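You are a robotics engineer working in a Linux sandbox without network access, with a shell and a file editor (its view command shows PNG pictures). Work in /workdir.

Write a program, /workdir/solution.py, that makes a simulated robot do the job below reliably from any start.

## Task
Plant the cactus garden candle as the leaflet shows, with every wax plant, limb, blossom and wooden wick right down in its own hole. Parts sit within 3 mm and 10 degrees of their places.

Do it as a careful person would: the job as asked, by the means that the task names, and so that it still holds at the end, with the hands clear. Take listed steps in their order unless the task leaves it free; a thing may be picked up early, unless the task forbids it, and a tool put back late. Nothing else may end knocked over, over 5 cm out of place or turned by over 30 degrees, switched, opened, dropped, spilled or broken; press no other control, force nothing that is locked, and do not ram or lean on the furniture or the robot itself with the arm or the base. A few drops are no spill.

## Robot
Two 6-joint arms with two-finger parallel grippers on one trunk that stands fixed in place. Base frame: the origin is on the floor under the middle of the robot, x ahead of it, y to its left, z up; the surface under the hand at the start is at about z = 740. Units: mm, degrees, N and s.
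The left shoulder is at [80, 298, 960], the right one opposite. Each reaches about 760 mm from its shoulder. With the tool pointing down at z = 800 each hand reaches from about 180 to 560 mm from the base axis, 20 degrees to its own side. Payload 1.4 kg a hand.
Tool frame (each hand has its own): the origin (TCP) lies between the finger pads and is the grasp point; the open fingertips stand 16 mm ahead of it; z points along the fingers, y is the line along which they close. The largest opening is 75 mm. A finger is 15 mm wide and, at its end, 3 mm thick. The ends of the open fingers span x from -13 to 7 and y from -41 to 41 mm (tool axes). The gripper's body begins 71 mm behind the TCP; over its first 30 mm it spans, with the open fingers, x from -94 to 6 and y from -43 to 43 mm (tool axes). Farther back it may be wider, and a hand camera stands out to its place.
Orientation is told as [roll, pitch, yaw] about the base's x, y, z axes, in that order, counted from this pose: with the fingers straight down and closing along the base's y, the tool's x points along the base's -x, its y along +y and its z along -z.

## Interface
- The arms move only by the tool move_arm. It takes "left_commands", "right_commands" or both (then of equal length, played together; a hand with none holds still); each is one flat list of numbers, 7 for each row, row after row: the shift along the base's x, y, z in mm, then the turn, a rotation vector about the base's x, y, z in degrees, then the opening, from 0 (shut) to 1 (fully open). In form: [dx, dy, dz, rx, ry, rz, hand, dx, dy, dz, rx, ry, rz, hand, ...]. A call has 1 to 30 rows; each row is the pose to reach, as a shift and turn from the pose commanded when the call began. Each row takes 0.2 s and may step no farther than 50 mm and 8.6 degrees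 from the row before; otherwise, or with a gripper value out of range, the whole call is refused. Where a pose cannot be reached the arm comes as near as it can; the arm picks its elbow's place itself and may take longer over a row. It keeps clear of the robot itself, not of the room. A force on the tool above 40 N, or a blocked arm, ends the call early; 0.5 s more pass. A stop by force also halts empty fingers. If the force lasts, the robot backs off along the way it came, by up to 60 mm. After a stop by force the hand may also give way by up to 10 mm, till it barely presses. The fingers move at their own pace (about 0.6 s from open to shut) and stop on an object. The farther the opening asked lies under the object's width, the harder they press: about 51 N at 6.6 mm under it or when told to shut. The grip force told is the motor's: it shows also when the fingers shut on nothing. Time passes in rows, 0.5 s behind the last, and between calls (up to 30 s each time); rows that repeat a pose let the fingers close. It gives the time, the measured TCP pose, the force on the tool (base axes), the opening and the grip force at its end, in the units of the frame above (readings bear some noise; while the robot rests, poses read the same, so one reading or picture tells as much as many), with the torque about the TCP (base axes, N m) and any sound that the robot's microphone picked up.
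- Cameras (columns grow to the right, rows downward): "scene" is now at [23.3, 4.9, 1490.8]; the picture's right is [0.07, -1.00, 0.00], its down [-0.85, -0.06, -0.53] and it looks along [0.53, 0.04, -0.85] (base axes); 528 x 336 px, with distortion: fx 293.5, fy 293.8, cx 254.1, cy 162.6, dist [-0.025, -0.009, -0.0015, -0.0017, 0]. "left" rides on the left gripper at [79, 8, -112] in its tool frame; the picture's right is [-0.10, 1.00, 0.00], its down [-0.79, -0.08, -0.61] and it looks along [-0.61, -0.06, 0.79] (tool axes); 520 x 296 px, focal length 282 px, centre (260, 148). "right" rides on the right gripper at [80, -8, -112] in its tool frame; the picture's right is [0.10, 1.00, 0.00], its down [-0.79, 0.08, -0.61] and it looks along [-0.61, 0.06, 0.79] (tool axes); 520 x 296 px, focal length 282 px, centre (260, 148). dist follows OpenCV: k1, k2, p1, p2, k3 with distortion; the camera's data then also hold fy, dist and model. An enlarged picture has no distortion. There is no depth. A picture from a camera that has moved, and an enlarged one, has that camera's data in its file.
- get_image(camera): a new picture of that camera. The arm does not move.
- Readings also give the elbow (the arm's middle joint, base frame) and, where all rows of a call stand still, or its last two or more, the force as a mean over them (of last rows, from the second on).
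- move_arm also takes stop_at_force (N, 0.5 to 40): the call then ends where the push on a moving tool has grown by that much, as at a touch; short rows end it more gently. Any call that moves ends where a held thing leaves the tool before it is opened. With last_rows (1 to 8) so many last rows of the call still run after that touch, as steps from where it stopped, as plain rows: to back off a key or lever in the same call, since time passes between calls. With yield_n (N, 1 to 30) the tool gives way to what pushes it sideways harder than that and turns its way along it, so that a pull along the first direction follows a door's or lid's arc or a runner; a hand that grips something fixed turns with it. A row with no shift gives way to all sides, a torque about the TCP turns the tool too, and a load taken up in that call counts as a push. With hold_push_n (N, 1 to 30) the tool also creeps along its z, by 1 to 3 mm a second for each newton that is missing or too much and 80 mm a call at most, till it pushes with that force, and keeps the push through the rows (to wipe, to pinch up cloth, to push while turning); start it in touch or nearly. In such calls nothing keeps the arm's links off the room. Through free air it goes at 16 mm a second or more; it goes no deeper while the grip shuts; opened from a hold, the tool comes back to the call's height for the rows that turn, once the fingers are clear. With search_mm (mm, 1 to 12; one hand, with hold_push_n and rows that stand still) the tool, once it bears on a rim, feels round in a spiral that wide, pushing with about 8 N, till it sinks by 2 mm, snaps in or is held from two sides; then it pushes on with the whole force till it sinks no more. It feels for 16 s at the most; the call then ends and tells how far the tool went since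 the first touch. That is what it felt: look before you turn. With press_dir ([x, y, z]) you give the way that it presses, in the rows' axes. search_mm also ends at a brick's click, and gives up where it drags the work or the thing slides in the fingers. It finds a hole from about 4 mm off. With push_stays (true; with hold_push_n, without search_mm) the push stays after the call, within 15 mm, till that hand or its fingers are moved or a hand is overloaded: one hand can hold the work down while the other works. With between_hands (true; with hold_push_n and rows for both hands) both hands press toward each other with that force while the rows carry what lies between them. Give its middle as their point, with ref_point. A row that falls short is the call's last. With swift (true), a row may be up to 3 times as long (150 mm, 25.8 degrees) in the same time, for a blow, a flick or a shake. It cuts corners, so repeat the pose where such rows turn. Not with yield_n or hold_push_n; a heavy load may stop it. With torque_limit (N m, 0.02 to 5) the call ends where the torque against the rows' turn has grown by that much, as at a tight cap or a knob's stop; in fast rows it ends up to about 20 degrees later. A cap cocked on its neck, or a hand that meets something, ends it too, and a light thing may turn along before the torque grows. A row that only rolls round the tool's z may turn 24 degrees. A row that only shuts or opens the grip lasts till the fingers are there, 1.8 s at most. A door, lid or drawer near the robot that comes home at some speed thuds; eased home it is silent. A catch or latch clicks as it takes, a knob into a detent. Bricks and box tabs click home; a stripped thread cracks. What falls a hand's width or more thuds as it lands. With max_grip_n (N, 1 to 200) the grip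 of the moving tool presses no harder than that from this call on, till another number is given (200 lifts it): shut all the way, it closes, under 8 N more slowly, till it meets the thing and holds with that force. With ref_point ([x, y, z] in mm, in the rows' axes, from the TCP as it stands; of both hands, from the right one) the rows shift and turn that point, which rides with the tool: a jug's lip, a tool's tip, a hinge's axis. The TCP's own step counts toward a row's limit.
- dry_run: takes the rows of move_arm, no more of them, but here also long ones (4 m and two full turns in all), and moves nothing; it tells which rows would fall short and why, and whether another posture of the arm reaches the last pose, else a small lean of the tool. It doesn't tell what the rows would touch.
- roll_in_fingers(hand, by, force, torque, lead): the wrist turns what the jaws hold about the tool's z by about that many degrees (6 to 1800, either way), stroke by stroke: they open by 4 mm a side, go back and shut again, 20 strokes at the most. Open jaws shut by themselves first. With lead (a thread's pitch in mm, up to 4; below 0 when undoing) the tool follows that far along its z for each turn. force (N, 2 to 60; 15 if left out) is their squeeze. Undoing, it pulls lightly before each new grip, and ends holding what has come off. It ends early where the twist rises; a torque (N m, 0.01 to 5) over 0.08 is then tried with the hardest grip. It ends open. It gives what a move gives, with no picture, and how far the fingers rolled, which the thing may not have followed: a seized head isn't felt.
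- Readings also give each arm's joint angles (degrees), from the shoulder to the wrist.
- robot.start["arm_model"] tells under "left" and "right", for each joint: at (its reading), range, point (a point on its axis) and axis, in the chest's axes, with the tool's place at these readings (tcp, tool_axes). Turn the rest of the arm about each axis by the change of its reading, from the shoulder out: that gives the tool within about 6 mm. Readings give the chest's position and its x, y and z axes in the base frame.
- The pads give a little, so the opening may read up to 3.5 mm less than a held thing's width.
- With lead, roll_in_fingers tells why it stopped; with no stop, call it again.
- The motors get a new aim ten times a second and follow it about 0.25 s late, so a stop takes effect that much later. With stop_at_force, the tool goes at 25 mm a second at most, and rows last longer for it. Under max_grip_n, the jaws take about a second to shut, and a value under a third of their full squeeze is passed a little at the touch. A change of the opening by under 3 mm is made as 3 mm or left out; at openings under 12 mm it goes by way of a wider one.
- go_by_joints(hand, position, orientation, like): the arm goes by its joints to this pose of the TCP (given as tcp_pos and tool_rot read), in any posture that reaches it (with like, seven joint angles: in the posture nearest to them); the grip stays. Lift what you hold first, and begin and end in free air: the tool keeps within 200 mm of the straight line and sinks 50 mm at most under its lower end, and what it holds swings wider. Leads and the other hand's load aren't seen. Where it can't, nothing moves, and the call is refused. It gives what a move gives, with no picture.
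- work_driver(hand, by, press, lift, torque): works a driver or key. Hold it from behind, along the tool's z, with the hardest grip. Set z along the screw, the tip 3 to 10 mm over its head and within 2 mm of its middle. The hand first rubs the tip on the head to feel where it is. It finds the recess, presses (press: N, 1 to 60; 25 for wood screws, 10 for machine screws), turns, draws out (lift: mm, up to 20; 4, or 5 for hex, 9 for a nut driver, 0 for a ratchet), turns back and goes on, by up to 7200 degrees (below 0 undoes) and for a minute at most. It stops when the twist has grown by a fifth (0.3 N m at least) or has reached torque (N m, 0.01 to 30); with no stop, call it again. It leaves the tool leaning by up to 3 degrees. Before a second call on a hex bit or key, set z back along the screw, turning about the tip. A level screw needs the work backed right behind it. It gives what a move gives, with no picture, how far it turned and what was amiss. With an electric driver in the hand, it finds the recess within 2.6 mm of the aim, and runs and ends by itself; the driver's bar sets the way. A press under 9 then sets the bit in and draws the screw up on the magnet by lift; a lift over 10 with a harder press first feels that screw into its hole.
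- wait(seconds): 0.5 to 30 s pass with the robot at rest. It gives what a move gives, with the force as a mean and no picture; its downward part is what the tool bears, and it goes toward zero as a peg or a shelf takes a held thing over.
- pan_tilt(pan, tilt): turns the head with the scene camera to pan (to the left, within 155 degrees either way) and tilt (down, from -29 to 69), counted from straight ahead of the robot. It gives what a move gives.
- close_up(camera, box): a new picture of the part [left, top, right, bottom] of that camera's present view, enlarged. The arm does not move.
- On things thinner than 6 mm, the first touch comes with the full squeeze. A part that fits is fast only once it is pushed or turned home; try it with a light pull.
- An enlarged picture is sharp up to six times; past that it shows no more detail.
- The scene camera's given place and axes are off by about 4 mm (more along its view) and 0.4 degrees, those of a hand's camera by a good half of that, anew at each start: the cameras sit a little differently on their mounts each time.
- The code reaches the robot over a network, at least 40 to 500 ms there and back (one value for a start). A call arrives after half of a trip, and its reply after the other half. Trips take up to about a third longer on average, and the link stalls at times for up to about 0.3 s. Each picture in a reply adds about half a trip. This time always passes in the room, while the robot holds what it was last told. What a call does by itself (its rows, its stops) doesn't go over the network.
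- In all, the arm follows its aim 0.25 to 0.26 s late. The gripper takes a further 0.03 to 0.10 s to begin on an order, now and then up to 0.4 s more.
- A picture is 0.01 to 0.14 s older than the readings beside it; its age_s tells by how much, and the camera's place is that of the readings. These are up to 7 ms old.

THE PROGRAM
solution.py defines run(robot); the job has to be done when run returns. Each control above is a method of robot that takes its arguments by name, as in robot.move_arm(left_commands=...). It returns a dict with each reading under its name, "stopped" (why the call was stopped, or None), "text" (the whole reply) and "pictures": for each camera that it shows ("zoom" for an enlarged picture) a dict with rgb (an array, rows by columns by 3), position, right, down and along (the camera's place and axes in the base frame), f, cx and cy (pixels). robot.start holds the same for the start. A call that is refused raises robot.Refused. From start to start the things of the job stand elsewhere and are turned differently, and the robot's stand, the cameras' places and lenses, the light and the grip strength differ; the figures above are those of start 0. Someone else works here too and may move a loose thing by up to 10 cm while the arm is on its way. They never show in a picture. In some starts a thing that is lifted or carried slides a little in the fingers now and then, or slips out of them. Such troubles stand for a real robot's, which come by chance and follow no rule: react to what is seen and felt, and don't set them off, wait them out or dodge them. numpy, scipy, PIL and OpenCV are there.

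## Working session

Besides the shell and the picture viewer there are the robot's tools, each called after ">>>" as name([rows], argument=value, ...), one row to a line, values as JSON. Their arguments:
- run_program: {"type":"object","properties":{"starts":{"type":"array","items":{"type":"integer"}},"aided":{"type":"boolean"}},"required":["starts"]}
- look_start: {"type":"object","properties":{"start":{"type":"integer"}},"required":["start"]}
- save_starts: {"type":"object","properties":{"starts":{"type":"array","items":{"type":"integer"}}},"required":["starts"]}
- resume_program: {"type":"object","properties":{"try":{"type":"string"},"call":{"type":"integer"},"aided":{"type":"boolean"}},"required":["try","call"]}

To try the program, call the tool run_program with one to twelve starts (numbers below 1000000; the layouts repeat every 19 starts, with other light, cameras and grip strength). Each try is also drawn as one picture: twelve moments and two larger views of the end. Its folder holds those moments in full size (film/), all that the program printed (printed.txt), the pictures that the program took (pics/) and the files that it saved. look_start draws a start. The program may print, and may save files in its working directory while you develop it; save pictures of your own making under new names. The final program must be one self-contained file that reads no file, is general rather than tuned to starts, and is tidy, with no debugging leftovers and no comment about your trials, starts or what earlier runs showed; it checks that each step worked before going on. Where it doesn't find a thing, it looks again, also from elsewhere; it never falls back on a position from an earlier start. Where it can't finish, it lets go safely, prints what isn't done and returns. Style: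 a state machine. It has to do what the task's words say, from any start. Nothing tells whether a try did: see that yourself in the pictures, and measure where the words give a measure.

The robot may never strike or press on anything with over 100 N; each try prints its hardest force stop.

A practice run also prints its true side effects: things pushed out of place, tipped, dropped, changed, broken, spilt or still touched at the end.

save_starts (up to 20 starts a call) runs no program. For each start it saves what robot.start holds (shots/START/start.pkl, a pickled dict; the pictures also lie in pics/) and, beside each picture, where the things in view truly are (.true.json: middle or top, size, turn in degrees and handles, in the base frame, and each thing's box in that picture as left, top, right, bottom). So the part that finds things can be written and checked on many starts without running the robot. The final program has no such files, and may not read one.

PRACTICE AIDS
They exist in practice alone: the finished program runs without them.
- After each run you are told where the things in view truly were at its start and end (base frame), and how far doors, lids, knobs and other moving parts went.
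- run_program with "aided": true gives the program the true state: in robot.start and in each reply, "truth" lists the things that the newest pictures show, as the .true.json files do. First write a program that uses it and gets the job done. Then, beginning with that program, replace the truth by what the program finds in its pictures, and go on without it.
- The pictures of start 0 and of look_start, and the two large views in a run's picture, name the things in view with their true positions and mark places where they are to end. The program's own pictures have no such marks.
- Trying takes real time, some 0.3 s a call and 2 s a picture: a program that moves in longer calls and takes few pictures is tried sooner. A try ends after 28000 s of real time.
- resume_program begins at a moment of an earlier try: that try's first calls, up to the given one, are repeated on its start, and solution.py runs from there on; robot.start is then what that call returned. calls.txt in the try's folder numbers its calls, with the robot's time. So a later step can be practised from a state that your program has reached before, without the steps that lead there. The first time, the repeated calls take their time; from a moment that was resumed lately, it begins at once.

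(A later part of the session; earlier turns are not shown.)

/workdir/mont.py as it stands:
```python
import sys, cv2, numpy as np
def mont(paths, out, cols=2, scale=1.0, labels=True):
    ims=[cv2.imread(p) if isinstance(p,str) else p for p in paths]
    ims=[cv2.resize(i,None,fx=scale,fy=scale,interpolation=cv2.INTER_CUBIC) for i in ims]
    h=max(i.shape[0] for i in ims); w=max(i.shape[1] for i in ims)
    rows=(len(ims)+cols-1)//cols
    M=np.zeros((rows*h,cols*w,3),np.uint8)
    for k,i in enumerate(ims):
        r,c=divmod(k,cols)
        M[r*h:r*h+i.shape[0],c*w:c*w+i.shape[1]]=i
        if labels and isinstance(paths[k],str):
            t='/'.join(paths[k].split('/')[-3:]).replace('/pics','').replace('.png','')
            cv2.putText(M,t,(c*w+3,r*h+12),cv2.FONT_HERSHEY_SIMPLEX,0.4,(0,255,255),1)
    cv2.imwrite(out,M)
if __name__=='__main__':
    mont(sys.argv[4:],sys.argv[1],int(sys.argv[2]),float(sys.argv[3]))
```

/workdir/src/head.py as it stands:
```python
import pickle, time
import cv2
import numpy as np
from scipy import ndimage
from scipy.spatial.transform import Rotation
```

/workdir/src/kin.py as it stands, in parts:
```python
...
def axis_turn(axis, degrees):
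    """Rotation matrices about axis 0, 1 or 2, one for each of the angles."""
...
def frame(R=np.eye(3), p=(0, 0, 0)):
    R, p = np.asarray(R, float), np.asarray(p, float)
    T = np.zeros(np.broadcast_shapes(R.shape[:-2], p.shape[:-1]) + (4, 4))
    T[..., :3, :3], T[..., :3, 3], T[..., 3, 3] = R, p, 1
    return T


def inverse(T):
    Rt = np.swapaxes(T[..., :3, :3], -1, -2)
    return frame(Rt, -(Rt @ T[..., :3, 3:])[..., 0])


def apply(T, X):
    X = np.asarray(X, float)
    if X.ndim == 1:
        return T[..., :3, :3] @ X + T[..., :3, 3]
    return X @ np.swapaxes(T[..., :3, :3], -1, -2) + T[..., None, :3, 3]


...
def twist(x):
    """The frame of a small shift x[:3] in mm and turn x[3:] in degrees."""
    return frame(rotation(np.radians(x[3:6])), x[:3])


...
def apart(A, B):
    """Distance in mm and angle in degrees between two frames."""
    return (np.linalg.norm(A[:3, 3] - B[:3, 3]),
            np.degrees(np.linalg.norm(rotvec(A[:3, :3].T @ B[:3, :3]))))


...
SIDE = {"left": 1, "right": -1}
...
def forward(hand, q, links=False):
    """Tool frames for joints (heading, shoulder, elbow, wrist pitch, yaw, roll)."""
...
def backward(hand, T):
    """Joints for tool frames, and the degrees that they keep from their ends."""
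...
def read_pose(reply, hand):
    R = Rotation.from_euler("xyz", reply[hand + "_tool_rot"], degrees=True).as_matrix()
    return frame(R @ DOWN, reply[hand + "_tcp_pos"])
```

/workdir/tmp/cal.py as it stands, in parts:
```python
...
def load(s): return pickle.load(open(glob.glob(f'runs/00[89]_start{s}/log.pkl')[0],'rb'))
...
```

>>> run_program(starts=[9,1])

```text
start 9: the program ran to its end; ended at 386 s after 258 calls; force stops 0; side effects: none; picture: runs/011_start9/film.png
truly, at the start (base frame, mm): large barrel cactus middle [553.0, 180.0, 777.0], turned -90.0 degrees; tall cactus trunk middle [471.0, 376.0, 762.0], turned -56.0 degrees; small barrel cactus middle [589.0, 263.0, 767.0], turned 167.0 degrees; large cactus pad middle [553.0, -220.0, 785.0], turned 0.0 degrees; cactus arm middle [557.0, -250.0, 769.0], turned 167.0 degrees; cactus arm middle [338.0, -392.0, 769.0], turned -11.0 degrees; small cactus pad middle [458.0, 175.0, 774.0], turned -90.0 degrees; small cactus pad middle [458.0, 250.0, 774.0], turned -90.0 degrees; pink blossom middle [411.0, 339.0, 760.0], turned -137.0 degrees; yellow blossom middle [498.0, -195.0, 760.0], turned 97.0 degrees; orange blossom middle [505.0, -289.0, 760.0], turned -120.0 degrees; purple rosette middle [404.0, -264.0, 763.0], turned -72.0 degrees; green rosette middle [301.0, 10.0, 762.0], turned 122.0 degrees; red rosette middle [315.0, 148.0, 763.0], turned -92.0 degrees; blue rosette middle [339.0, 64.0, 762.0], turned -47.0 degrees; white rosette middle [401.0, -208.0, 762.0], turned -94.0 degrees
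truly, at the end (base frame, mm): large barrel cactus middle [553.0, 180.0, 777.0], turned -90.0 degrees; tall cactus trunk middle [471.0, 376.0, 762.0], turned -56.0 degrees; small barrel cactus middle [589.0, 263.0, 767.0], turned 167.0 degrees; large cactus pad middle [553.0, -220.0, 785.0], turned 0.0 degrees; cactus arm middle [557.0, -250.0, 769.0], turned 167.0 degrees; cactus arm middle [338.0, -392.0, 769.0], turned -11.0 degrees; small cactus pad middle [458.0, 175.0, 774.0], turned -90.0 degrees; small cactus pad middle [458.0, 250.0, 774.0], turned -90.0 degrees; pink blossom middle [411.0, 339.0, 760.0], turned -137.0 degrees; yellow blossom middle [498.0, -195.0, 760.0], turned 97.0 degrees; green rosette middle [301.0, 10.0, 762.0], turned 122.0 degrees; red rosette middle [315.0, 148.0, 763.0], turned -92.0 degrees; blue rosette middle [339.0, 64.0, 762.0], turned -47.0 degrees; white rosette middle [401.0, -208.0, 762.0], turned -94.0 degrees; concrete trough middle [513.0, -20.0, 767.0], turned -90.0 degrees; beige work board middle [453.0, -20.0, 751.0], turned -90.0 degrees
unreachable [20.42 78.13 13.76 88.11  0.    0.42]
unreachable [25.87 77.98 13.76 88.26  0.    5.87]
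unreachable [25.33 77.   13.76 89.24  0.    5.33]

start 1: the program ran to its end; ended at 259 s after 249 calls; force stops 0; side effects: none; picture: runs/011_start1/film.png
truly, at the start (base frame, mm): large barrel cactus middle [619.0, 114.0, 772.0], turned 89.0 degrees; tall cactus trunk middle [621.0, 225.0, 764.0], turned 0.0 degrees; small barrel cactus middle [590.0, 402.0, 759.0], turned 138.0 degrees; cactus arm middle [397.0, -313.0, 769.0], turned -81.0 degrees; cactus arm middle [603.0, -378.0, 769.0], turned -171.0 degrees; small cactus pad middle [558.0, 125.0, 774.0], turned -90.0 degrees; small cactus pad middle [558.0, 200.0, 774.0], turned -90.0 degrees; pink blossom middle [508.0, 231.0, 760.0], turned -109.0 degrees; orange blossom middle [519.0, -350.0, 760.0], turned 123.0 degrees; purple rosette middle [476.0, -218.0, 763.0], turned -139.0 degrees; green rosette middle [469.0, -71.0, 762.0], turned -157.0 degrees; red rosette middle [470.0, 315.0, 763.0], turned -23.0 degrees; blue rosette middle [458.0, 88.0, 762.0], turned -88.0 degrees; white rosette middle [493.0, 33.0, 762.0], turned -71.0 degrees; wooden wick middle [463.0, -345.0, 769.0], turned -90.0 degrees; wooden wick middle [463.0, -420.0, 769.0], turned -90.0 degrees
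truly, at the end (base frame, mm): large barrel cactus middle [619.0, 114.0, 772.0], turned 89.0 degrees; tall cactus trunk middle [621.0, 225.0, 764.0], turned 0.0 degrees; small barrel cactus middle [590.0, 402.0, 759.0], turned 138.0 degrees; large cactus pad middle [653.0, -270.0, 785.0], turned 0.0 degrees; cactus arm middle [397.0, -313.0, 769.0], turned -81.0 degrees; cactus arm middle [603.0, -378.0, 769.0], turned -171.0 degrees; small cactus pad middle [558.0, 125.0, 774.0], turned -90.0 degrees; small cactus pad middle [558.0, 200.0, 774.0], turned -90.0 degrees; pink blossom middle [508.0, 231.0, 760.0], turned -109.0 degrees; yellow blossom middle [558.0, -270.0, 765.0], turned -90.0 degrees; orange blossom middle [519.0, -350.0, 760.0], turned 123.0 degrees; purple rosette middle [476.0, -218.0, 763.0], turned -139.0 degrees; green rosette middle [469.0, -71.0, 762.0], turned -157.0 degrees; red rosette middle [470.0, 315.0, 763.0], turned -23.0 degrees; blue rosette middle [458.0, 88.0, 762.0], turned -88.0 degrees; white rosette middle [493.0, 33.0, 762.0], turned -71.0 degrees
```

```bash
cd /workdir && python -c "
import pickle,cv2,numpy as np,glob
from mont import mont
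L=pickle.load(open('runs/011_start9/log.pkl','rb'))
I=lambda l:np.ascontiguousarray(l['pic']['rgb'][...,::-1])
ims=[I(l) for l in L if l['tag'] in('board','nearz')]+[I(l) for l in L if l['tag']=='cal'][::15]
mont(ims,'tmp/a.png',3,1.2)
"
```

```text
(no output)
```

View /workdir/tmp/a.png

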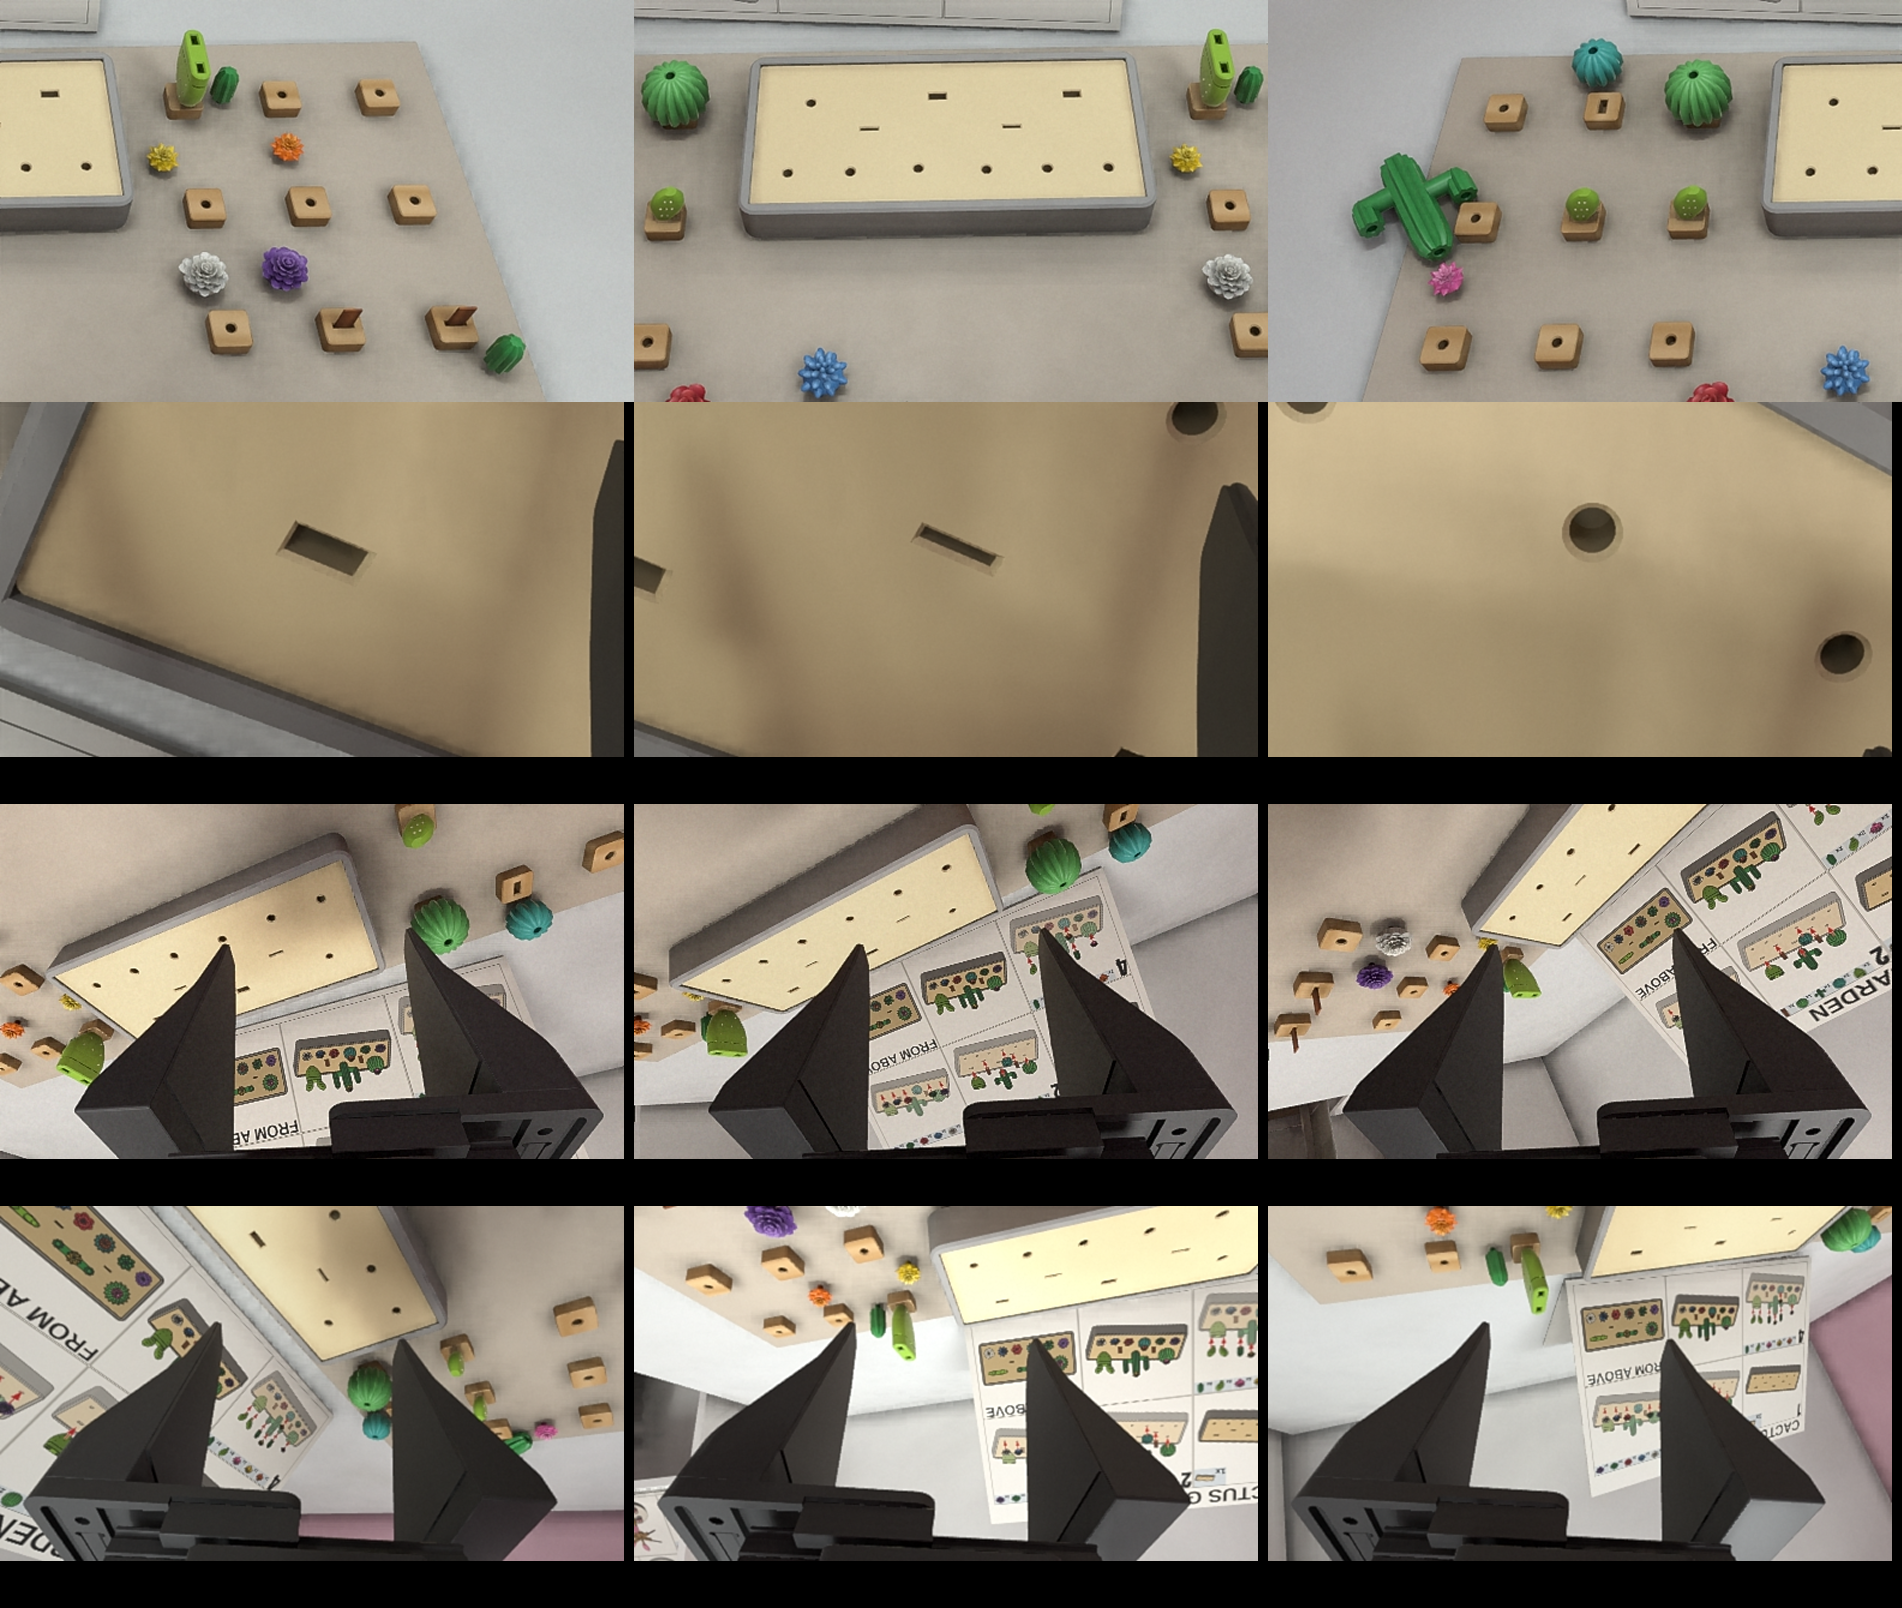

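```bash
cd /workdir && cat > tmp/ba.py <<'EOF'
import sys,glob
exec(open('src/head.py').read()); exec(open('src/kin.py').read())
from scipy.optimize import least_squares
np.set_printoptions(precision=2,suppress=True,linewidth=190)
def spots(rgb,size=17):
    g=cv2.GaussianBlur(rgb[...,:2].mean(2).astype(np.float32),(0,0),0.6)
    bg=cv2.morphologyEx(g,cv2.MORPH_CLOSE,cv2.getStructuringElement(cv2.MORPH_ELLIPSE,(size,size)))
    dark=1-g/(bg+1)
    lab,n=ndimage.label((dark>0.22)&(bg>70))
    out=[]
    for i,(r,c) in enumerate(ndimage.find_objects(lab)):
        if min(r.start,c.start)<3 or r.stop>g.shape[0]-3 or c.stop>g.shape[1]-3 or max(r.stop-r.start,c.stop-c.start)>1.6*size: continue
        w=np.s_[r.start-3:r.stop+3,c.start-3:c.stop+3]
        m=(lab[w]==i+1).astype(np.uint8); d=dark[w]
        near=cv2.dilate(m,np.ones((3,3)))>0; ring=(cv2.dilate(m,np.ones((5,5)))>0)&~near
        peak=d[near].max()
        if peak<0.3 or m.sum()<4 or g[w][ring].min()<0.72*np.median(g[w][ring]): continue
        wt=np.clip(d/peak-0.3,0,0.4)*near/0.4
        y,x=ndimage.center_of_mass(wt); out.append((c.start-2.5+x,r.start-2.5+y,wt.sum()))
    return np.array(out).reshape(-1,3)
def camT(p):
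    u,_,vt=np.linalg.svd(np.array([p['right'],p['down'],p['along']]).T); return frame(u@vt,p['position'])
def proj(p,C,X):
    Y=(X-C[:3,3])@C[:3,:3]; return np.c_[p['cx']+p['f']*Y[:,0]/Y[:,2],p['cy']+p['f']*Y[:,1]/Y[:,2]]
def bp(p,C,uv,z):
    d=np.c_[(uv[:,0]-p['cx'])/p['f'],(uv[:,1]-p['cy'])/p['f'],np.ones(len(uv))]@C[:3,:3].T
    return C[:3,3]+d*((z-C[2,3])/d[:,2])[:,None]
def pnp(p,C,X,uv,w=0.02):
    f=lambda x:np.r_[(proj(p,C@twist(x),X)-uv).ravel(),w*x*[1,1,1,4,4,4]]
    r=least_squares(f,np.zeros(6),loss='soft_l1',f_scale=0.5); return C@twist(r.x),np.sqrt(np.mean(r.fun[:-6]**2))
TR=np.array([(29,98),(33.1,4.8),(33.2,-95),(5.1,55.3),(5.1,-48.4),(-31,112.5),(-31,68.5),(-29,20.3),(-31,-28),(-31,-71.2),(-31,-114.6)])
TR=np.c_[TR,np.zeros(11)]
def match(p,C,uv,H):
    X=bp(p,C,uv,H[0,2])@[1,1j,0]; Hc=H@[1,1j,0]; best=(0,)
    cand=[(i,a) for i in range(len(X)) for a in range(len(H)) if abs(X[i]-Hc[a])<50]
    for i,a in cand:
        for j,b in cand:
            if b<=a or abs(Hc[a]-Hc[b])<60: continue
            k=(X[i]-X[j])/(Hc[a]-Hc[b])
            if abs(k-1)>0.2: continue
            D=np.abs(((Hc-Hc[a])*k+X[i])[:,None]-X); m=D.min(1)<5
            sc=m.sum()-D.min(1)[m].mean()/5
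            if sc>best[0]: best=(sc,np.where(m)[0],D.argmin(1)[m])
    return best
if __name__=='__main__':
  for s in (9,1):
    L=pickle.load(open(f'runs/011_start{s}/log.pkl','rb')); C0=L[-1]['C']
    B=[l for l in L if l['tag']=='board']; p=B[1]['pic']; uv=spots(p['rgb'])[:,:2]
    m=match(p,camT(p),uv,TR+C0); C,e=pnp(p,camT(p),TR[m[1]]+C0,uv[m[2]]); D=C@inverse(camT(p)); print(m[0],e,apart(C,camT(p)))
    for l in B:
        p=l['pic']; X=bp(p,D@camT(p),spots(p['rgb']),763)-C0
        print(X[(abs(X[:,1])>150)&(X[:,0]<70),:2].round(1).tolist())
EOF
python tmp/ba.py
```

```text
10.96820310479484 0.10138729404717299 (np.float64(14.240964019291473), np.float64(1.3303980827558923))
[[68.4, -218.7], [51.3, -212.4], [42.0, -353.1], [41.9, -277.2], [-4.5, -272.8], [-17.3, -263.6], [-53.5, -352.7], [-53.6, -276.8], [-53.5, -200.9], [-100.1, -252.4], [-144.4, -280.1], [-148.8, -200.4], [-173.9, -369.4], [-179.5, -373.9]]
[[68.3, -218.8], [69.7, 208.8], [-11.3, -176.6], [-25.1, -170.6], [-53.5, -201.0], [-148.9, -200.4], [-147.9, 200.8], [-180.2, 174.1], [-184.3, 180.8]]
[[69.9, 208.8], [41.6, 274.0], [41.4, 348.4], [-22.5, 420.9], [-53.1, 349.2], [-99.1, 358.7], [-97.6, 368.6], [-147.8, 200.8], [-147.7, 275.6], [-147.6, 350.1], [-183.9, 180.5]]
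10.943499707886298 0.07759858348039815 (np.float64(20.32819188006971), np.float64(1.0405931496943024))
[[61.2, -214.3], [40.6, -202.0], [41.7, -277.4], [41.7, -353.4], [-10.3, -305.6], [-41.2, -195.2], [-49.1, -203.1], [-53.7, -276.6], [-53.6, -352.7], [-60.1, -193.5], [-63.0, -198.6], [-92.2, -282.8], [-104.0, -273.1], [-142.7, -281.1], [-149.0, -200.1]]
[[61.5, -214.5], [39.7, -201.9], [39.9, 172.1], [34.8, 188.9], [-50.6, 200.4], [-46.8, -191.0], [-48.9, -204.7], [-122.8, -160.9], [-149.0, -200.1], [-148.3, 201.1]]
[[40.9, 348.5], [34.8, 188.9], [-31.6, 464.2], [-36.3, 196.8], [-53.6, 349.4], [-114.2, 299.6], [-124.4, 395.1], [-128.6, 400.4], [-148.1, 275.8], [-148.3, 201.2], [-148.0, 350.3]]
```

```bash
cd /workdir && cat > tmp/ba2.py <<'EOF'
exec(open('tmp/ba.py').read().split("if __name__")[0])
ST=np.array([(x,s*y,-16.) for x in(40,-55,-150) for y in(200,275,350) for s in(1,-1)])
LM=np.r_[TR+[-1,1,0],ST]
MOUNT={}
def prep(s):
    L=pickle.load(open(f'runs/011_start{s}/log.pkl','rb')); C0=L[-1]['C']
    O=[]
    for l in L:
        if l['tag'] in('cal','small'):
            h=l['cam']; p=l['pic']; P=read_pose(l['r'],h)
            o=dict(h=h,tag=l['tag'],p={k:v for k,v in p.items() if k!='rgb'},P=P,M=inverse(P)@camT(p),q=backward(h,P)[0],sp=spots(p['rgb']),q0=l['from'],r=l['r'],C0=C0,s=s)
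            O.append(o)
    for h in SIDE:
        Oh=[o for o in O if o['h']==h]; M=Oh[0]['M']
        good=[]
        for o in Oh[:25]:
            m=match(o['p'],o['P']@M,o['sp'][:,:2],LM[:11]+C0)
            if m[0]>6.2: o['idx'],o['uv']=m[1],o['sp'][m[2],:2]; good.append(o)
        x=np.zeros(12)
        cam=lambda o,x:forward(h,o['q']+x[:6])@M@twist(x[6:12])
        for it in range(3):
            f=lambda x:np.concatenate([(proj(o['p'],cam(o,x),LM[o['idx']]+C0)-o['uv']).ravel() for o in good]+[x/[2,2,2,2,2,2,2,2,2,.3,.3,.3]])
            r=least_squares(f,x,loss='soft_l1'); x=r.x; print(s,h,len(good),np.sqrt(np.mean(r.fun**2)),np.median(abs(r.fun)),x)
            good=[]
            for o in Oh:
                C=cam(o,x)
                for tol in (6,2):
                    Y=apply(inverse(C),LM+C0)
                    D=np.linalg.norm(proj(o['p'],C,LM+C0)[:,None]-o['sp'][:,:2],axis=2); m=(D.min(1)<tol)&(Y[:,2]>50)
                    m&=(C[2,3]-781)/np.linalg.norm(Y,axis=1)>0.3
                    o['idx'],o['uv']=np.where(m)[0],o['sp'][D.argmin(1)[m],:2]
                    if m.sum()<5: break
                    C,o['e']=pnp(o['p'],C,LM[m]+C0,o['uv'],0.1)
                o['C']=C
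                if m.sum()>=5: good.append(o)
    return [o for o in O if len(o['idx'])>=5]
O=prep(9)+prep(1)
print(len(O),np.percentile([o['e'] for o in O],[10,50,90]))
pickle.dump((O,LM),open('tmp/obs2.pkl','wb'))
EOF
time python tmp/ba2.py
```

```text
9 left 9 1.252126605346123 0.8666591195565019 [ 1.79  1.74 -1.06  2.42 -0.2   1.3  -3.11  2.79  1.84 -0.29  0.25  0.97]
9 left 44 2.200607304330407 1.2911310795933986 [ 1.89  1.99 -1.21  2.36 -0.39  2.08 -1.49  9.88  0.68  0.97  0.06  0.19]
9 left 49 2.3357645355681007 1.3899834943800222 [ 1.92  2.05 -1.29  2.39 -0.45  2.1  -1.04 10.31  0.34  1.11 -0.03  0.08]
9 right 12 0.899684543144947 0.5833375388739412 [-0.39  0.49 -0.03 -0.45  0.3  -1.19  1.59  3.55 -0.03 -0.37 -0.1  -0.23]
9 right 56 1.2860567704041606 0.7785346004299001 [-0.35  0.99 -0.61 -0.02  0.3  -1.1   2.46  6.89 -1.53 -0.11 -0.2  -0.47]
9 right 56 1.2713275925233203 0.7800051158155483 [-0.35  1.   -0.62 -0.01  0.3  -1.1   2.46  6.95 -1.56 -0.1  -0.21 -0.48]
1 left 14 0.7091663305875 0.45602242566465634 [-0.03  0.75 -0.15 -1.1   0.22  2.77 -1.48  2.56 -1.9  -0.43  0.16  0.35]
1 left 60 1.188580680944086 0.6598191382497358 [-0.15  0.78 -0.32 -0.87  0.42  2.78 -0.54  2.5  -3.49 -0.52  0.04  0.12]
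1 left 60 1.2015854519052607 0.6674954477089869 [-0.15  0.79 -0.33 -0.86  0.41  2.77 -0.54  2.72 -3.54 -0.49  0.04  0.12]
1 right 10 0.726114763109205 0.341062414025603 [ 0.54  1.22 -0.69 -0.26 -0.7  -4.58 -1.9   2.48  1.    0.01 -0.21 -0.11]
1 right 57 1.0415165440726053 0.6726306125372332 [ 0.57  0.8  -0.73  0.17 -0.71 -4.61 -1.44 -0.01  1.93 -0.12 -0.22 -0.13]
1 right 58 1.1422194591265216 0.6975720984393021 [ 0.6   0.75 -0.66  0.14 -0.74 -4.59 -1.65 -0.05  1.98 -0.13 -0.2  -0.11]
224 [0.14 0.28 0.51]
real	0m8.877s
user	0m10.702s
sys	0m0.132s
```

```bash
cd /workdir && cat > tmp/ba3.py <<'EOF'
exec(open('tmp/ba.py').read().split("if __name__")[0])
from scipy.sparse import lil_matrix
O,LM=pickle.load(open('tmp/obs2.pkl','rb'))
O=[o for o in O if len(o['idx'])>=7]
n=len(O)
def lm(x):
    L=LM.copy(); L[:11,:2]+=x[:22].reshape(11,2); L[11:,2]+=x[22]; return L
def f(x):
    L=lm(x); out=[]
    for k,o in enumerate(O):
        p=dict(o['p']); p['f']*=1+x[23+(o['s']==1)*2+(o['h']=='left')]/100
        out.append((proj(p,o['C']@twist(x[27+6*k:33+6*k]),L[o['idx']]+o['C0'])-o['uv']).ravel())
    return np.concatenate(out)
x=np.zeros(27+6*n); S=lil_matrix((len(f(x)),len(x))); i=0
for k,o in enumerate(O):
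    m=2*len(o['idx']); S[i:i+m,:27]=1; S[i:i+m,27+6*k:33+6*k]=1; i+=m
r=least_squares(f,x,jac_sparsity=S,loss='soft_l1',f_scale=0.2,x_scale='jac',max_nfev=40)
print(lm(r.x)[:12],r.x[23:27],np.sqrt(np.mean(r.fun**2)),np.median(abs(r.fun)))
for k,o in enumerate(O): o['C']=o['C']@twist(r.x[27+6*k:33+6*k])
L=lm(r.x)
for j in range(11,29):
    X=[bp(o['p'],o['C'],o['uv'][o['idx']==j],L[j,2]+781)[0]-o['C0']-L[j] for o in O if j in o['idx']]
    if X: print(L[j],len(X),np.median(X,0))
pickle.dump((O,L),open('tmp/obs3.pkl','wb'))
EOF
time python tmp/ba3.py
```

```text
[[  26.05   98.14    0.  ]
 [  30.01    5.11    0.  ]
 [  29.97  -93.88    0.  ]
 [   2.15   55.07    0.  ]
 [   2.12  -47.83    0.  ]
 [ -33.91  112.15    0.  ]
 [ -33.93   68.15    0.  ]
 [ -31.95   20.12    0.  ]
 [ -33.93  -27.89    0.  ]
 [ -33.94  -70.91    0.  ]
 [ -33.96 -113.94    0.  ]
 [  40.    200.    -19.79]] [-0.19  0.01 -0.05 -0.06] 0.24926034919869475 0.0708525255854795
[ 40.   200.   -19.79] 2 [-0.04  0.16  0.  ]
[  40.   -200.    -19.79] 8 [ 0.05 -1.55  0.  ]
[ 40.   275.   -19.79] 19 [-0.1  -0.19  0.  ]
[  40.   -275.    -19.79] 78 [0.05 0.08 0.  ]
[ 40.   350.   -19.79] 29 [-0.07 -0.13  0.  ]
[  40.   -350.    -19.79] 56 [0.11 0.17 0.  ]
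[-55.   200.   -19.79] 7 [ 2.15 -2.02  0.  ]
[ -55.   -200.    -19.79] 56 [0.12 0.01 0.  ]
[-55.   275.   -19.79] 11 [ 1.85 -0.15  0.  ]
[ -55.   -275.    -19.79] 72 [0.01 0.07 0.  ]
[-55.   350.   -19.79] 32 [ 0.06 -0.01  0.  ]
[ -55.   -350.    -19.79] 51 [0.09 0.13 0.  ]
[-150.    200.    -19.79] 34 [0.1  0.01 0.  ]
[-150.   -200.    -19.79] 39 [0.02 0.01 0.  ]
[-150.    275.    -19.79] 32 [ 0.02 -0.    0.  ]
[-150.   -275.    -19.79] 10 [ 0.47 -0.26  0.  ]
[-150.    350.    -19.79] 13 [ 0.02 -0.06  0.  ]
[-150.   -350.    -19.79] 8 [ 0.25 -0.24  0.  ]
real	0m6.833s
user	0m6.994s
sys	0m0.036s
```

```bash
cd /workdir && cat > tmp/ba4.py <<'EOF'
exec(open('tmp/ba.py').read().split("if __name__")[0])
O,L=pickle.load(open('tmp/obs3.pkl','rb'))
L[:,:2]=L[:,:2].round(); L[:11,2]=1.2; L[11:,2]=-18.7
bad=[j for j in range(11,29) if tuple(L[j,:2]) in[(40,200),(40,-200),(-55,200),(-55,275),(-150,-275),(-150,-350)]]
for o in O:
    k=~np.isin(o['idx'],bad); o['idx'],o['uv']=o['idx'][k],o['uv'][k]
    o['C'],o['e']=pnp(o['p'],o['C'],L[o['idx']]+o['C0'],o['uv'],0.001)
O=[o for o in O if o['e']<0.2 and len(o['idx'])>=7]
pickle.dump((O,L),open('tmp/obs4.pkl','wb'))
import matplotlib; matplotlib.use('agg'); import matplotlib.pyplot as plt
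fig,ax=plt.subplots(4,6,figsize=(20,11))
for k,(s,h) in enumerate([(9,'left'),(9,'right'),(1,'left'),(1,'right')]):
    G=[o for o in O if o['s']==s and o['h']==h]
    q=np.array([o['q'] for o in G]); dq=np.array([backward(h,o['C']@inverse(o['M']))[0] for o in G])-q
    d=np.sign(q-[o['q0'] for o in G])
    print(s,h,len(G),dq.mean(0),dq.std(0), 'M spread',np.max([apart(o['M'],G[0]['M']) for o in G],0))
    for j in range(6): ax[k,j].scatter(q[:,j],dq[:,j],c=d[:,j],cmap='bwr',s=14,marker='o')
plt.tight_layout(); plt.savefig('tmp/a.png',dpi=85)
EOF
python tmp/ba4.py
```

```text
Traceback (most recent call last):
  File "/workdir/tmp/ba4.py", line 10, in <module>
    import matplotlib; matplotlib.use('agg'); import matplotlib.pyplot as plt
    ^^^^^^^^^^^^^^^^^
ModuleNotFoundError: No module named 'matplotlib'
```

```bash
cd /workdir && cat >> mont.py <<'EOF'
def scatter(x,y,c=None,size=(300,220),title=''):
    im=np.full((size[1],size[0],3),255,np.uint8); x=np.asarray(x,float); y=np.asarray(y,float)
    n=lambda v,s:(15+(v-v.min())/(np.ptp(v)+1e-9)*(s-30)).astype(int)
    for i,(a,b) in enumerate(zip(n(x,size[0]),size[1]-n(y,size[1]))):
        cv2.circle(im,(int(a),int(b)),2,(0,0,0) if c is None else (0,0,255) if c[i]>0 else (255,0,0),-1)
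    cv2.putText(im,'%s x%.1f..%.1f y%.2f..%.2f'%(title,x.min(),x.max(),y.min(),y.max()),(2,11),0,0.38,(0,0,0),1)
    cv2.rectangle(im,(0,0),(size[0]-1,size[1]-1),(150,150,150)); return im
EOF
python - <<'EOF'
s=open('/workdir/mont.py').read()
i=s.index("if __name__"); j=s.index("def scatter")
open('/workdir/mont.py','w').write(s[:i]+s[j:]+s[i:j])
s=open('/workdir/tmp/ba4.py').read()
s=s.replace("import matplotlib; matplotlib.use('agg'); import matplotlib.pyplot as plt\nfig,ax=plt.subplots(4,6,figsize=(20,11))","sys.path.insert(0,'.'); from mont import *; ims=[]")
s=s.replace("ax[k,j].scatter(q[:,j],dq[:,j],c=d[:,j],cmap='bwr',s=14,marker='o')","ims.append(scatter(q[:,j],dq[:,j],d[:,j]))").replace("plt.tight_layout(); plt.savefig('tmp/a.png',dpi=85)","mont(ims,'tmp/a.png',6)")
open('/workdir/tmp/ba4.py','w').write(s)
EOF
python tmp/ba4.py
```

```text
9 left 39 [ 0.38  3.71 -4.52  4.48  0.78  0.73] [0.59 0.87 2.1  1.41 0.26 0.71] M spread [1.55 0.32]
9 right 44 [ 0.33  0.32 -0.7   0.07 -0.42 -0.7 ] [0.33 0.54 0.8  0.46 0.4  0.31] M spread [1.16 0.16]
1 left 47 [-0.85 -0.83  1.16 -1.43  1.1   2.29] [0.17 0.72 1.19 0.71 0.26 0.21] M spread [1.23 0.17]
1 right 40 [ 0.58  1.31 -1.39  0.39 -1.01 -4.43] [0.33 0.52 1.03 0.63 0.27 0.24] M spread [0.66 0.18]
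```

View /workdir/tmp/a.png

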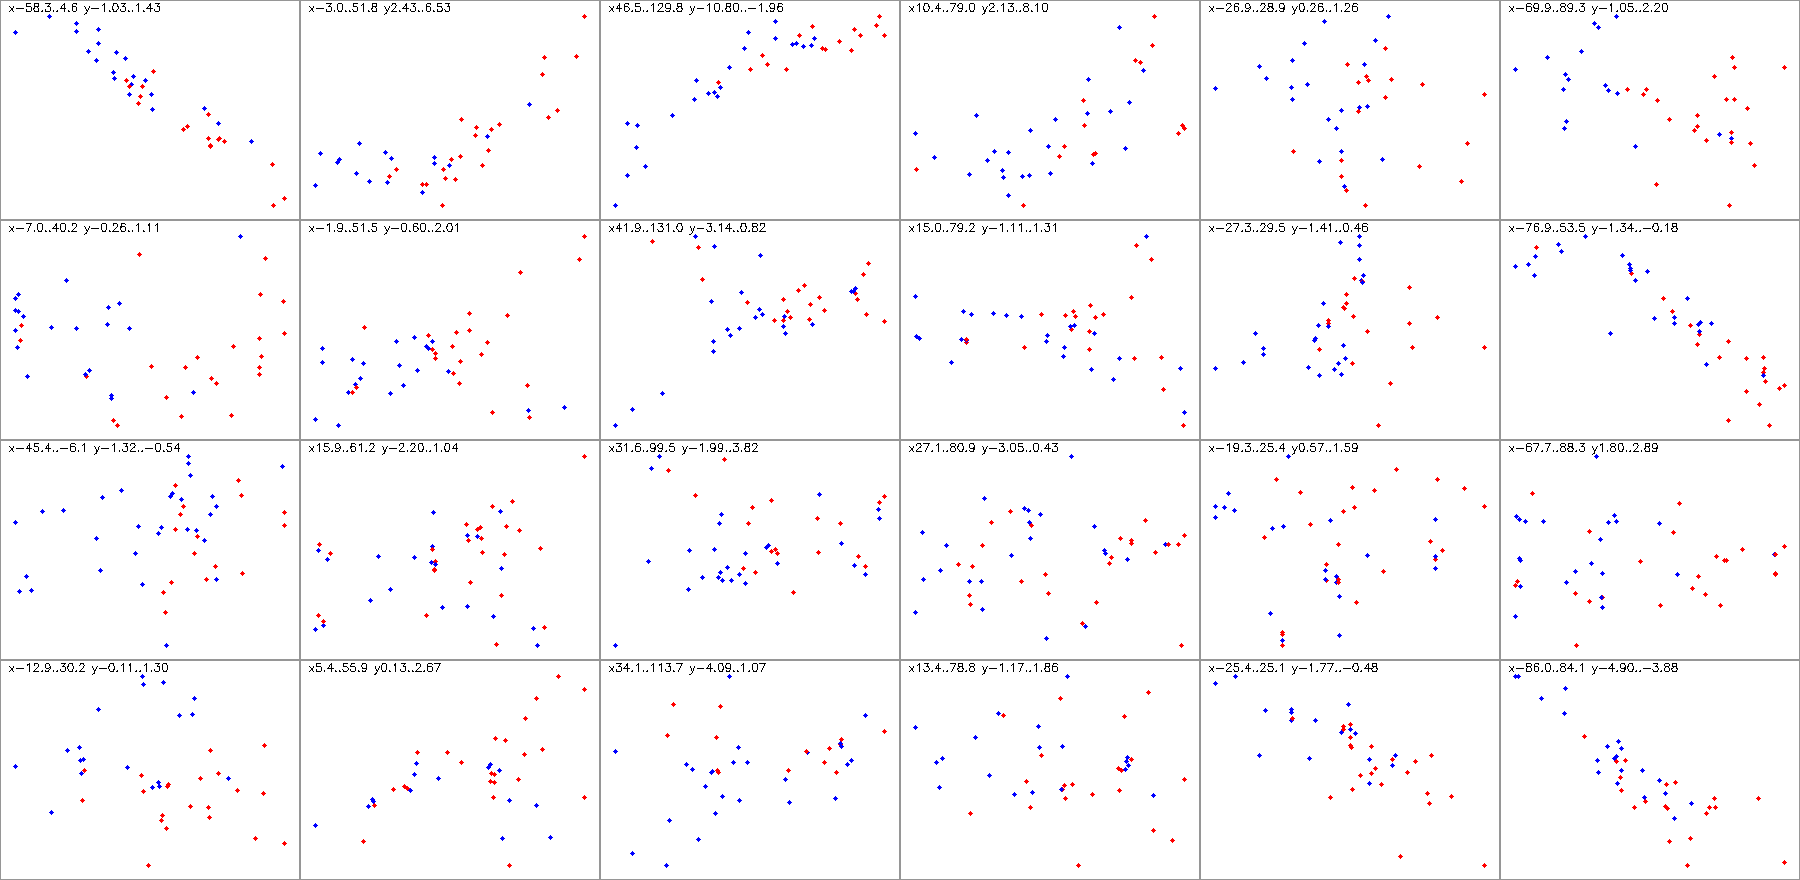

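```bash
cd /workdir && cat > tmp/ba5.py <<'EOF'
exec(open('tmp/ba.py').read().split("if __name__")[0])
O,L=pickle.load(open('tmp/obs4.pkl','rb'))
def axes(h,q):
    T,(sh,el,wr,ce,wz)=forward(h,q,True); n=len(q)
    Y=axis_turn(2,q[:,0])[:,:,1]; Z=np.tile([0,0,1.],(n,1))
    return T,[(np.tile([60,300*SIDE[h],960.],(n,1)),Z),(sh,Y),(el,Y),(wr,Y),(ce,wz),(ce,T[:,:3,2])]
def tau(h,q):
    T,A=axes(h,q); com=[(A[1][0]+A[2][0])/2,(A[2][0]+A[3][0])/2,(A[3][0]+A[4][0])/2,apply(T,np.array([-40,0,-100.]))]; m=[1.4,1.0,0.5,0.9]
    return np.stack([sum(mm*(np.cross(c-A[j][0],[0,0,-1.])*A[j][1]).sum(1) for k,(mm,c) in enumerate(zip(m,com)) if k>=[0,0,1,2,3,3][j]) for j in range(6)],1)*0.0098
for s,h in [(9,'left'),(9,'right'),(1,'left'),(1,'right')]:
    G=[o for o in O if o['s']==s and o['h']==h]
    M=np.mean([o['M'] for o in G],0); u,_,vt=np.linalg.svd(M[:3,:3]); M[:3,:3]=u@vt
    C=np.array([o['C'] for o in G]); sg=SIDE[h]
    J=np.array([o['r'][h+'_joint angles'] for o in G])
    qs={'tcp':np.array([o['q'] for o in G]),'cam':np.array([backward(h,camT(o['p'])@inverse(M))[0] for o in G])}
    print(s,h,(qs['tcp']-qs['cam']).std(0),M[:3,3])
    qs['joint']=np.c_[-sg*J[:,0],J[:,1],J[:,3],J[:,4],sg*(J[:,5]-90),-sg*J[:,6]]
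    print(' joint-cam',(qs['joint']-qs['cam']).mean(0),(qs['joint']-qs['cam']).std(0))
    for src,q in qs.items():
      d=np.sign(qs['tcp']-[o['q0'] for o in G]); t=tau(h,q)
      for mode in ['B','BK','BKb','BKbS']:
        sig=np.r_[[3]*6,[3,3,3,1,1,1],[10,10,10,1,1,1],[1 if 'K' in mode else 1e-5]*6,[1 if 'b' in mode else 1e-5]*6,[.02 if 'S' in mode else 1e-7]*6]
        def f(x):
            P=twist(x[12:18])@forward(h,q+x[:6]+x[18:24]*t+x[24:30]*d+x[30:36]*q)@M@twist(x[6:12])
            E=inverse(P)@C
            return np.r_[np.c_[apply(E,np.array([0,0,200.])),np.degrees(Rotation.from_matrix(E[:,:3,:3]).as_rotvec())*2].ravel()-np.tile([0,0,200,0,0,0],len(q)),0.3*x/sig]
        r=least_squares(f,np.zeros(36),x_scale=sig); e=r.fun[:-36].reshape(-1,6).std(0)*[1,1,1,.5,.5,.5]
        print('  ',src,mode,e, r.x[:30] if mode=='BKb' and src=='cam' else '')
EOF
python tmp/ba5.py
```

```text
9 left [0.07 0.07 0.1  0.09 0.06 0.08] [  80.06    7.57 -111.47]
 joint-cam [ 0.01  0.05 -0.09  0.04 -0.03  0.  ] [0.08 0.07 0.09 0.09 0.05 0.07]
   tcp B [0.68 0.65 0.68 0.21 0.18 0.13] 
   tcp BK [0.65 0.58 0.63 0.09 0.14 0.1 ] 
   tcp BKb [0.51 0.53 0.52 0.11 0.12 0.1 ] 
   tcp BKbS [0.49 0.5  0.52 0.1  0.11 0.1 ] 
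   cam B [0.69 0.54 0.67 0.21 0.15 0.13] 
   cam BK [0.65 0.45 0.63 0.09 0.11 0.1 ] 
   cam BKb [0.51 0.38 0.56 0.1  0.09 0.09] [ 1.49  0.95 -0.02  3.94  0.56 -0.1  -1.54 -0.7   3.22 -0.14 -0.2   0.32 30.67 -2.72 -3.57 -0.19 -1.4  -1.46  0.    0.05 -0.06  0.74  1.48  0.02 -0.09 -0.02  0.01 -0.02 -0.04 -0.02]
   cam BKbS [0.49 0.36 0.55 0.09 0.09 0.09] 
   joint B [0.7  0.77 0.72 0.23 0.18 0.13] 
   joint BK [0.66 0.69 0.65 0.1  0.14 0.11] 
   joint BKb [0.51 0.62 0.55 0.11 0.11 0.11] 
   joint BKbS [0.5  0.6  0.56 0.1  0.11 0.11] 
9 right [0.07 0.06 0.08 0.06 0.06 0.06] [  79.69   -7.54 -111.29]
 joint-cam [-0.01 -0.01  0.01  0.02 -0.   -0.01] [0.06 0.05 0.08 0.05 0.05 0.05]
   tcp B [0.67 0.39 0.48 0.14 0.12 0.14] 
   tcp BK [0.61 0.38 0.42 0.12 0.1  0.1 ] 
   tcp BKb [0.5  0.31 0.38 0.12 0.1  0.08] 
   tcp BKbS [0.48 0.3  0.38 0.12 0.1  0.08] 
   cam B [0.69 0.37 0.49 0.13 0.13 0.12] 
   cam BK [0.63 0.35 0.43 0.12 0.1  0.09] 
   cam BKb [0.51 0.3  0.39 0.12 0.1  0.08] [-0.77  1.16 -0.11 -0.52  0.03 -0.65  0.47  2.97  3.47 -0.11  0.09 -0.21 17.39 -1.49 -0.56 -0.03 -1.4   0.8  -0.    0.02  0.05  0.51  0.79 -0.12 -0.08 -0.01  0.01  0.01 -0.05 -0.02]
   cam BKbS [0.49 0.28 0.38 0.11 0.09 0.08] 
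   joint B [0.69 0.47 0.44 0.14 0.13 0.13] 
   joint BK [0.63 0.46 0.42 0.12 0.11 0.1 ] 
   joint BKb [0.56 0.39 0.39 0.13 0.11 0.09] 
   joint BKbS [0.53 0.37 0.38 0.12 0.1  0.09] 
1 left [0.04 0.09 0.16 0.1  0.04 0.04] [  79.91    7.9  -111.63]
 joint-cam [-0.01  0.05 -0.11  0.04 -0.   -0.01] [0.05 0.07 0.11 0.07 0.03 0.04]
   tcp B [0.78 0.51 0.47 0.15 0.16 0.1 ] 
   tcp BK [0.77 0.48 0.46 0.08 0.12 0.08] 
   tcp BKb [0.64 0.36 0.37 0.09 0.1  0.08] 
   tcp BKbS [0.62 0.34 0.34 0.09 0.09 0.07] 
   cam B [0.82 0.51 0.43 0.14 0.16 0.09] 
   cam BK [0.81 0.48 0.42 0.08 0.11 0.08] 
   cam BKb [0.7  0.38 0.34 0.09 0.1  0.08] [ 0.46  0.8  -0.34 -1.61  0.22  2.34 -0.97  0.43  1.56 -0.06 -0.15  0.52 11.42  0.28  1.04  0.1  -1.17 -0.54 -0.    0.02  0.14  0.37  1.53  0.07 -0.07 -0.01  0.01  0.01 -0.02 -0.03]
   cam BKbS [0.69 0.36 0.32 0.09 0.09 0.07] 
   joint B [0.79 0.63 0.48 0.16 0.15 0.11] 
   joint BK [0.79 0.59 0.49 0.09 0.1  0.09] 
   joint BKb [0.69 0.49 0.38 0.1  0.1  0.09] 
   joint BKbS [0.68 0.46 0.36 0.1  0.09 0.08] 
1 right [0.03 0.06 0.11 0.08 0.04 0.04] [  79.41   -7.6  -111.59]
 joint-cam [-0.   -0.01  0.03 -0.01  0.   -0.  ] [0.03 0.04 0.06 0.05 0.03 0.04]
   tcp B [0.73 0.5  0.37 0.15 0.11 0.15] 
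   tcp BK [0.71 0.44 0.35 0.11 0.11 0.1 ] 
   tcp BKb [0.48 0.35 0.36 0.1  0.11 0.09] 
   tcp BKbS [0.48 0.35 0.35 0.1  0.11 0.08] 
   cam B [0.74 0.52 0.38 0.14 0.1  0.15] 
   cam BK [0.72 0.47 0.35 0.1  0.11 0.1 ] 
   cam BKb [0.47 0.37 0.34 0.09 0.1  0.08] [ 0.19  0.6  -1.47  0.05 -0.87 -4.7  -2.69 -1.24  5.53  0.12 -0.02  0.12  2.3   2.61  1.58 -0.02 -0.31  0.17 -0.    0.02  0.21  0.22  1.35  0.06 -0.08 -0.01  0.   -0.01  0.02 -0.01]
   cam BKbS [0.46 0.36 0.34 0.09 0.1  0.07] 
   joint B [0.82 0.56 0.34 0.14 0.12 0.16] 
   joint BK [0.8  0.53 0.31 0.11 0.12 0.11] 
   joint BKb [0.55 0.47 0.33 0.1  0.11 0.09] 
   joint BKbS [0.54 0.45 0.32 0.1  0.11 0.08] 
```

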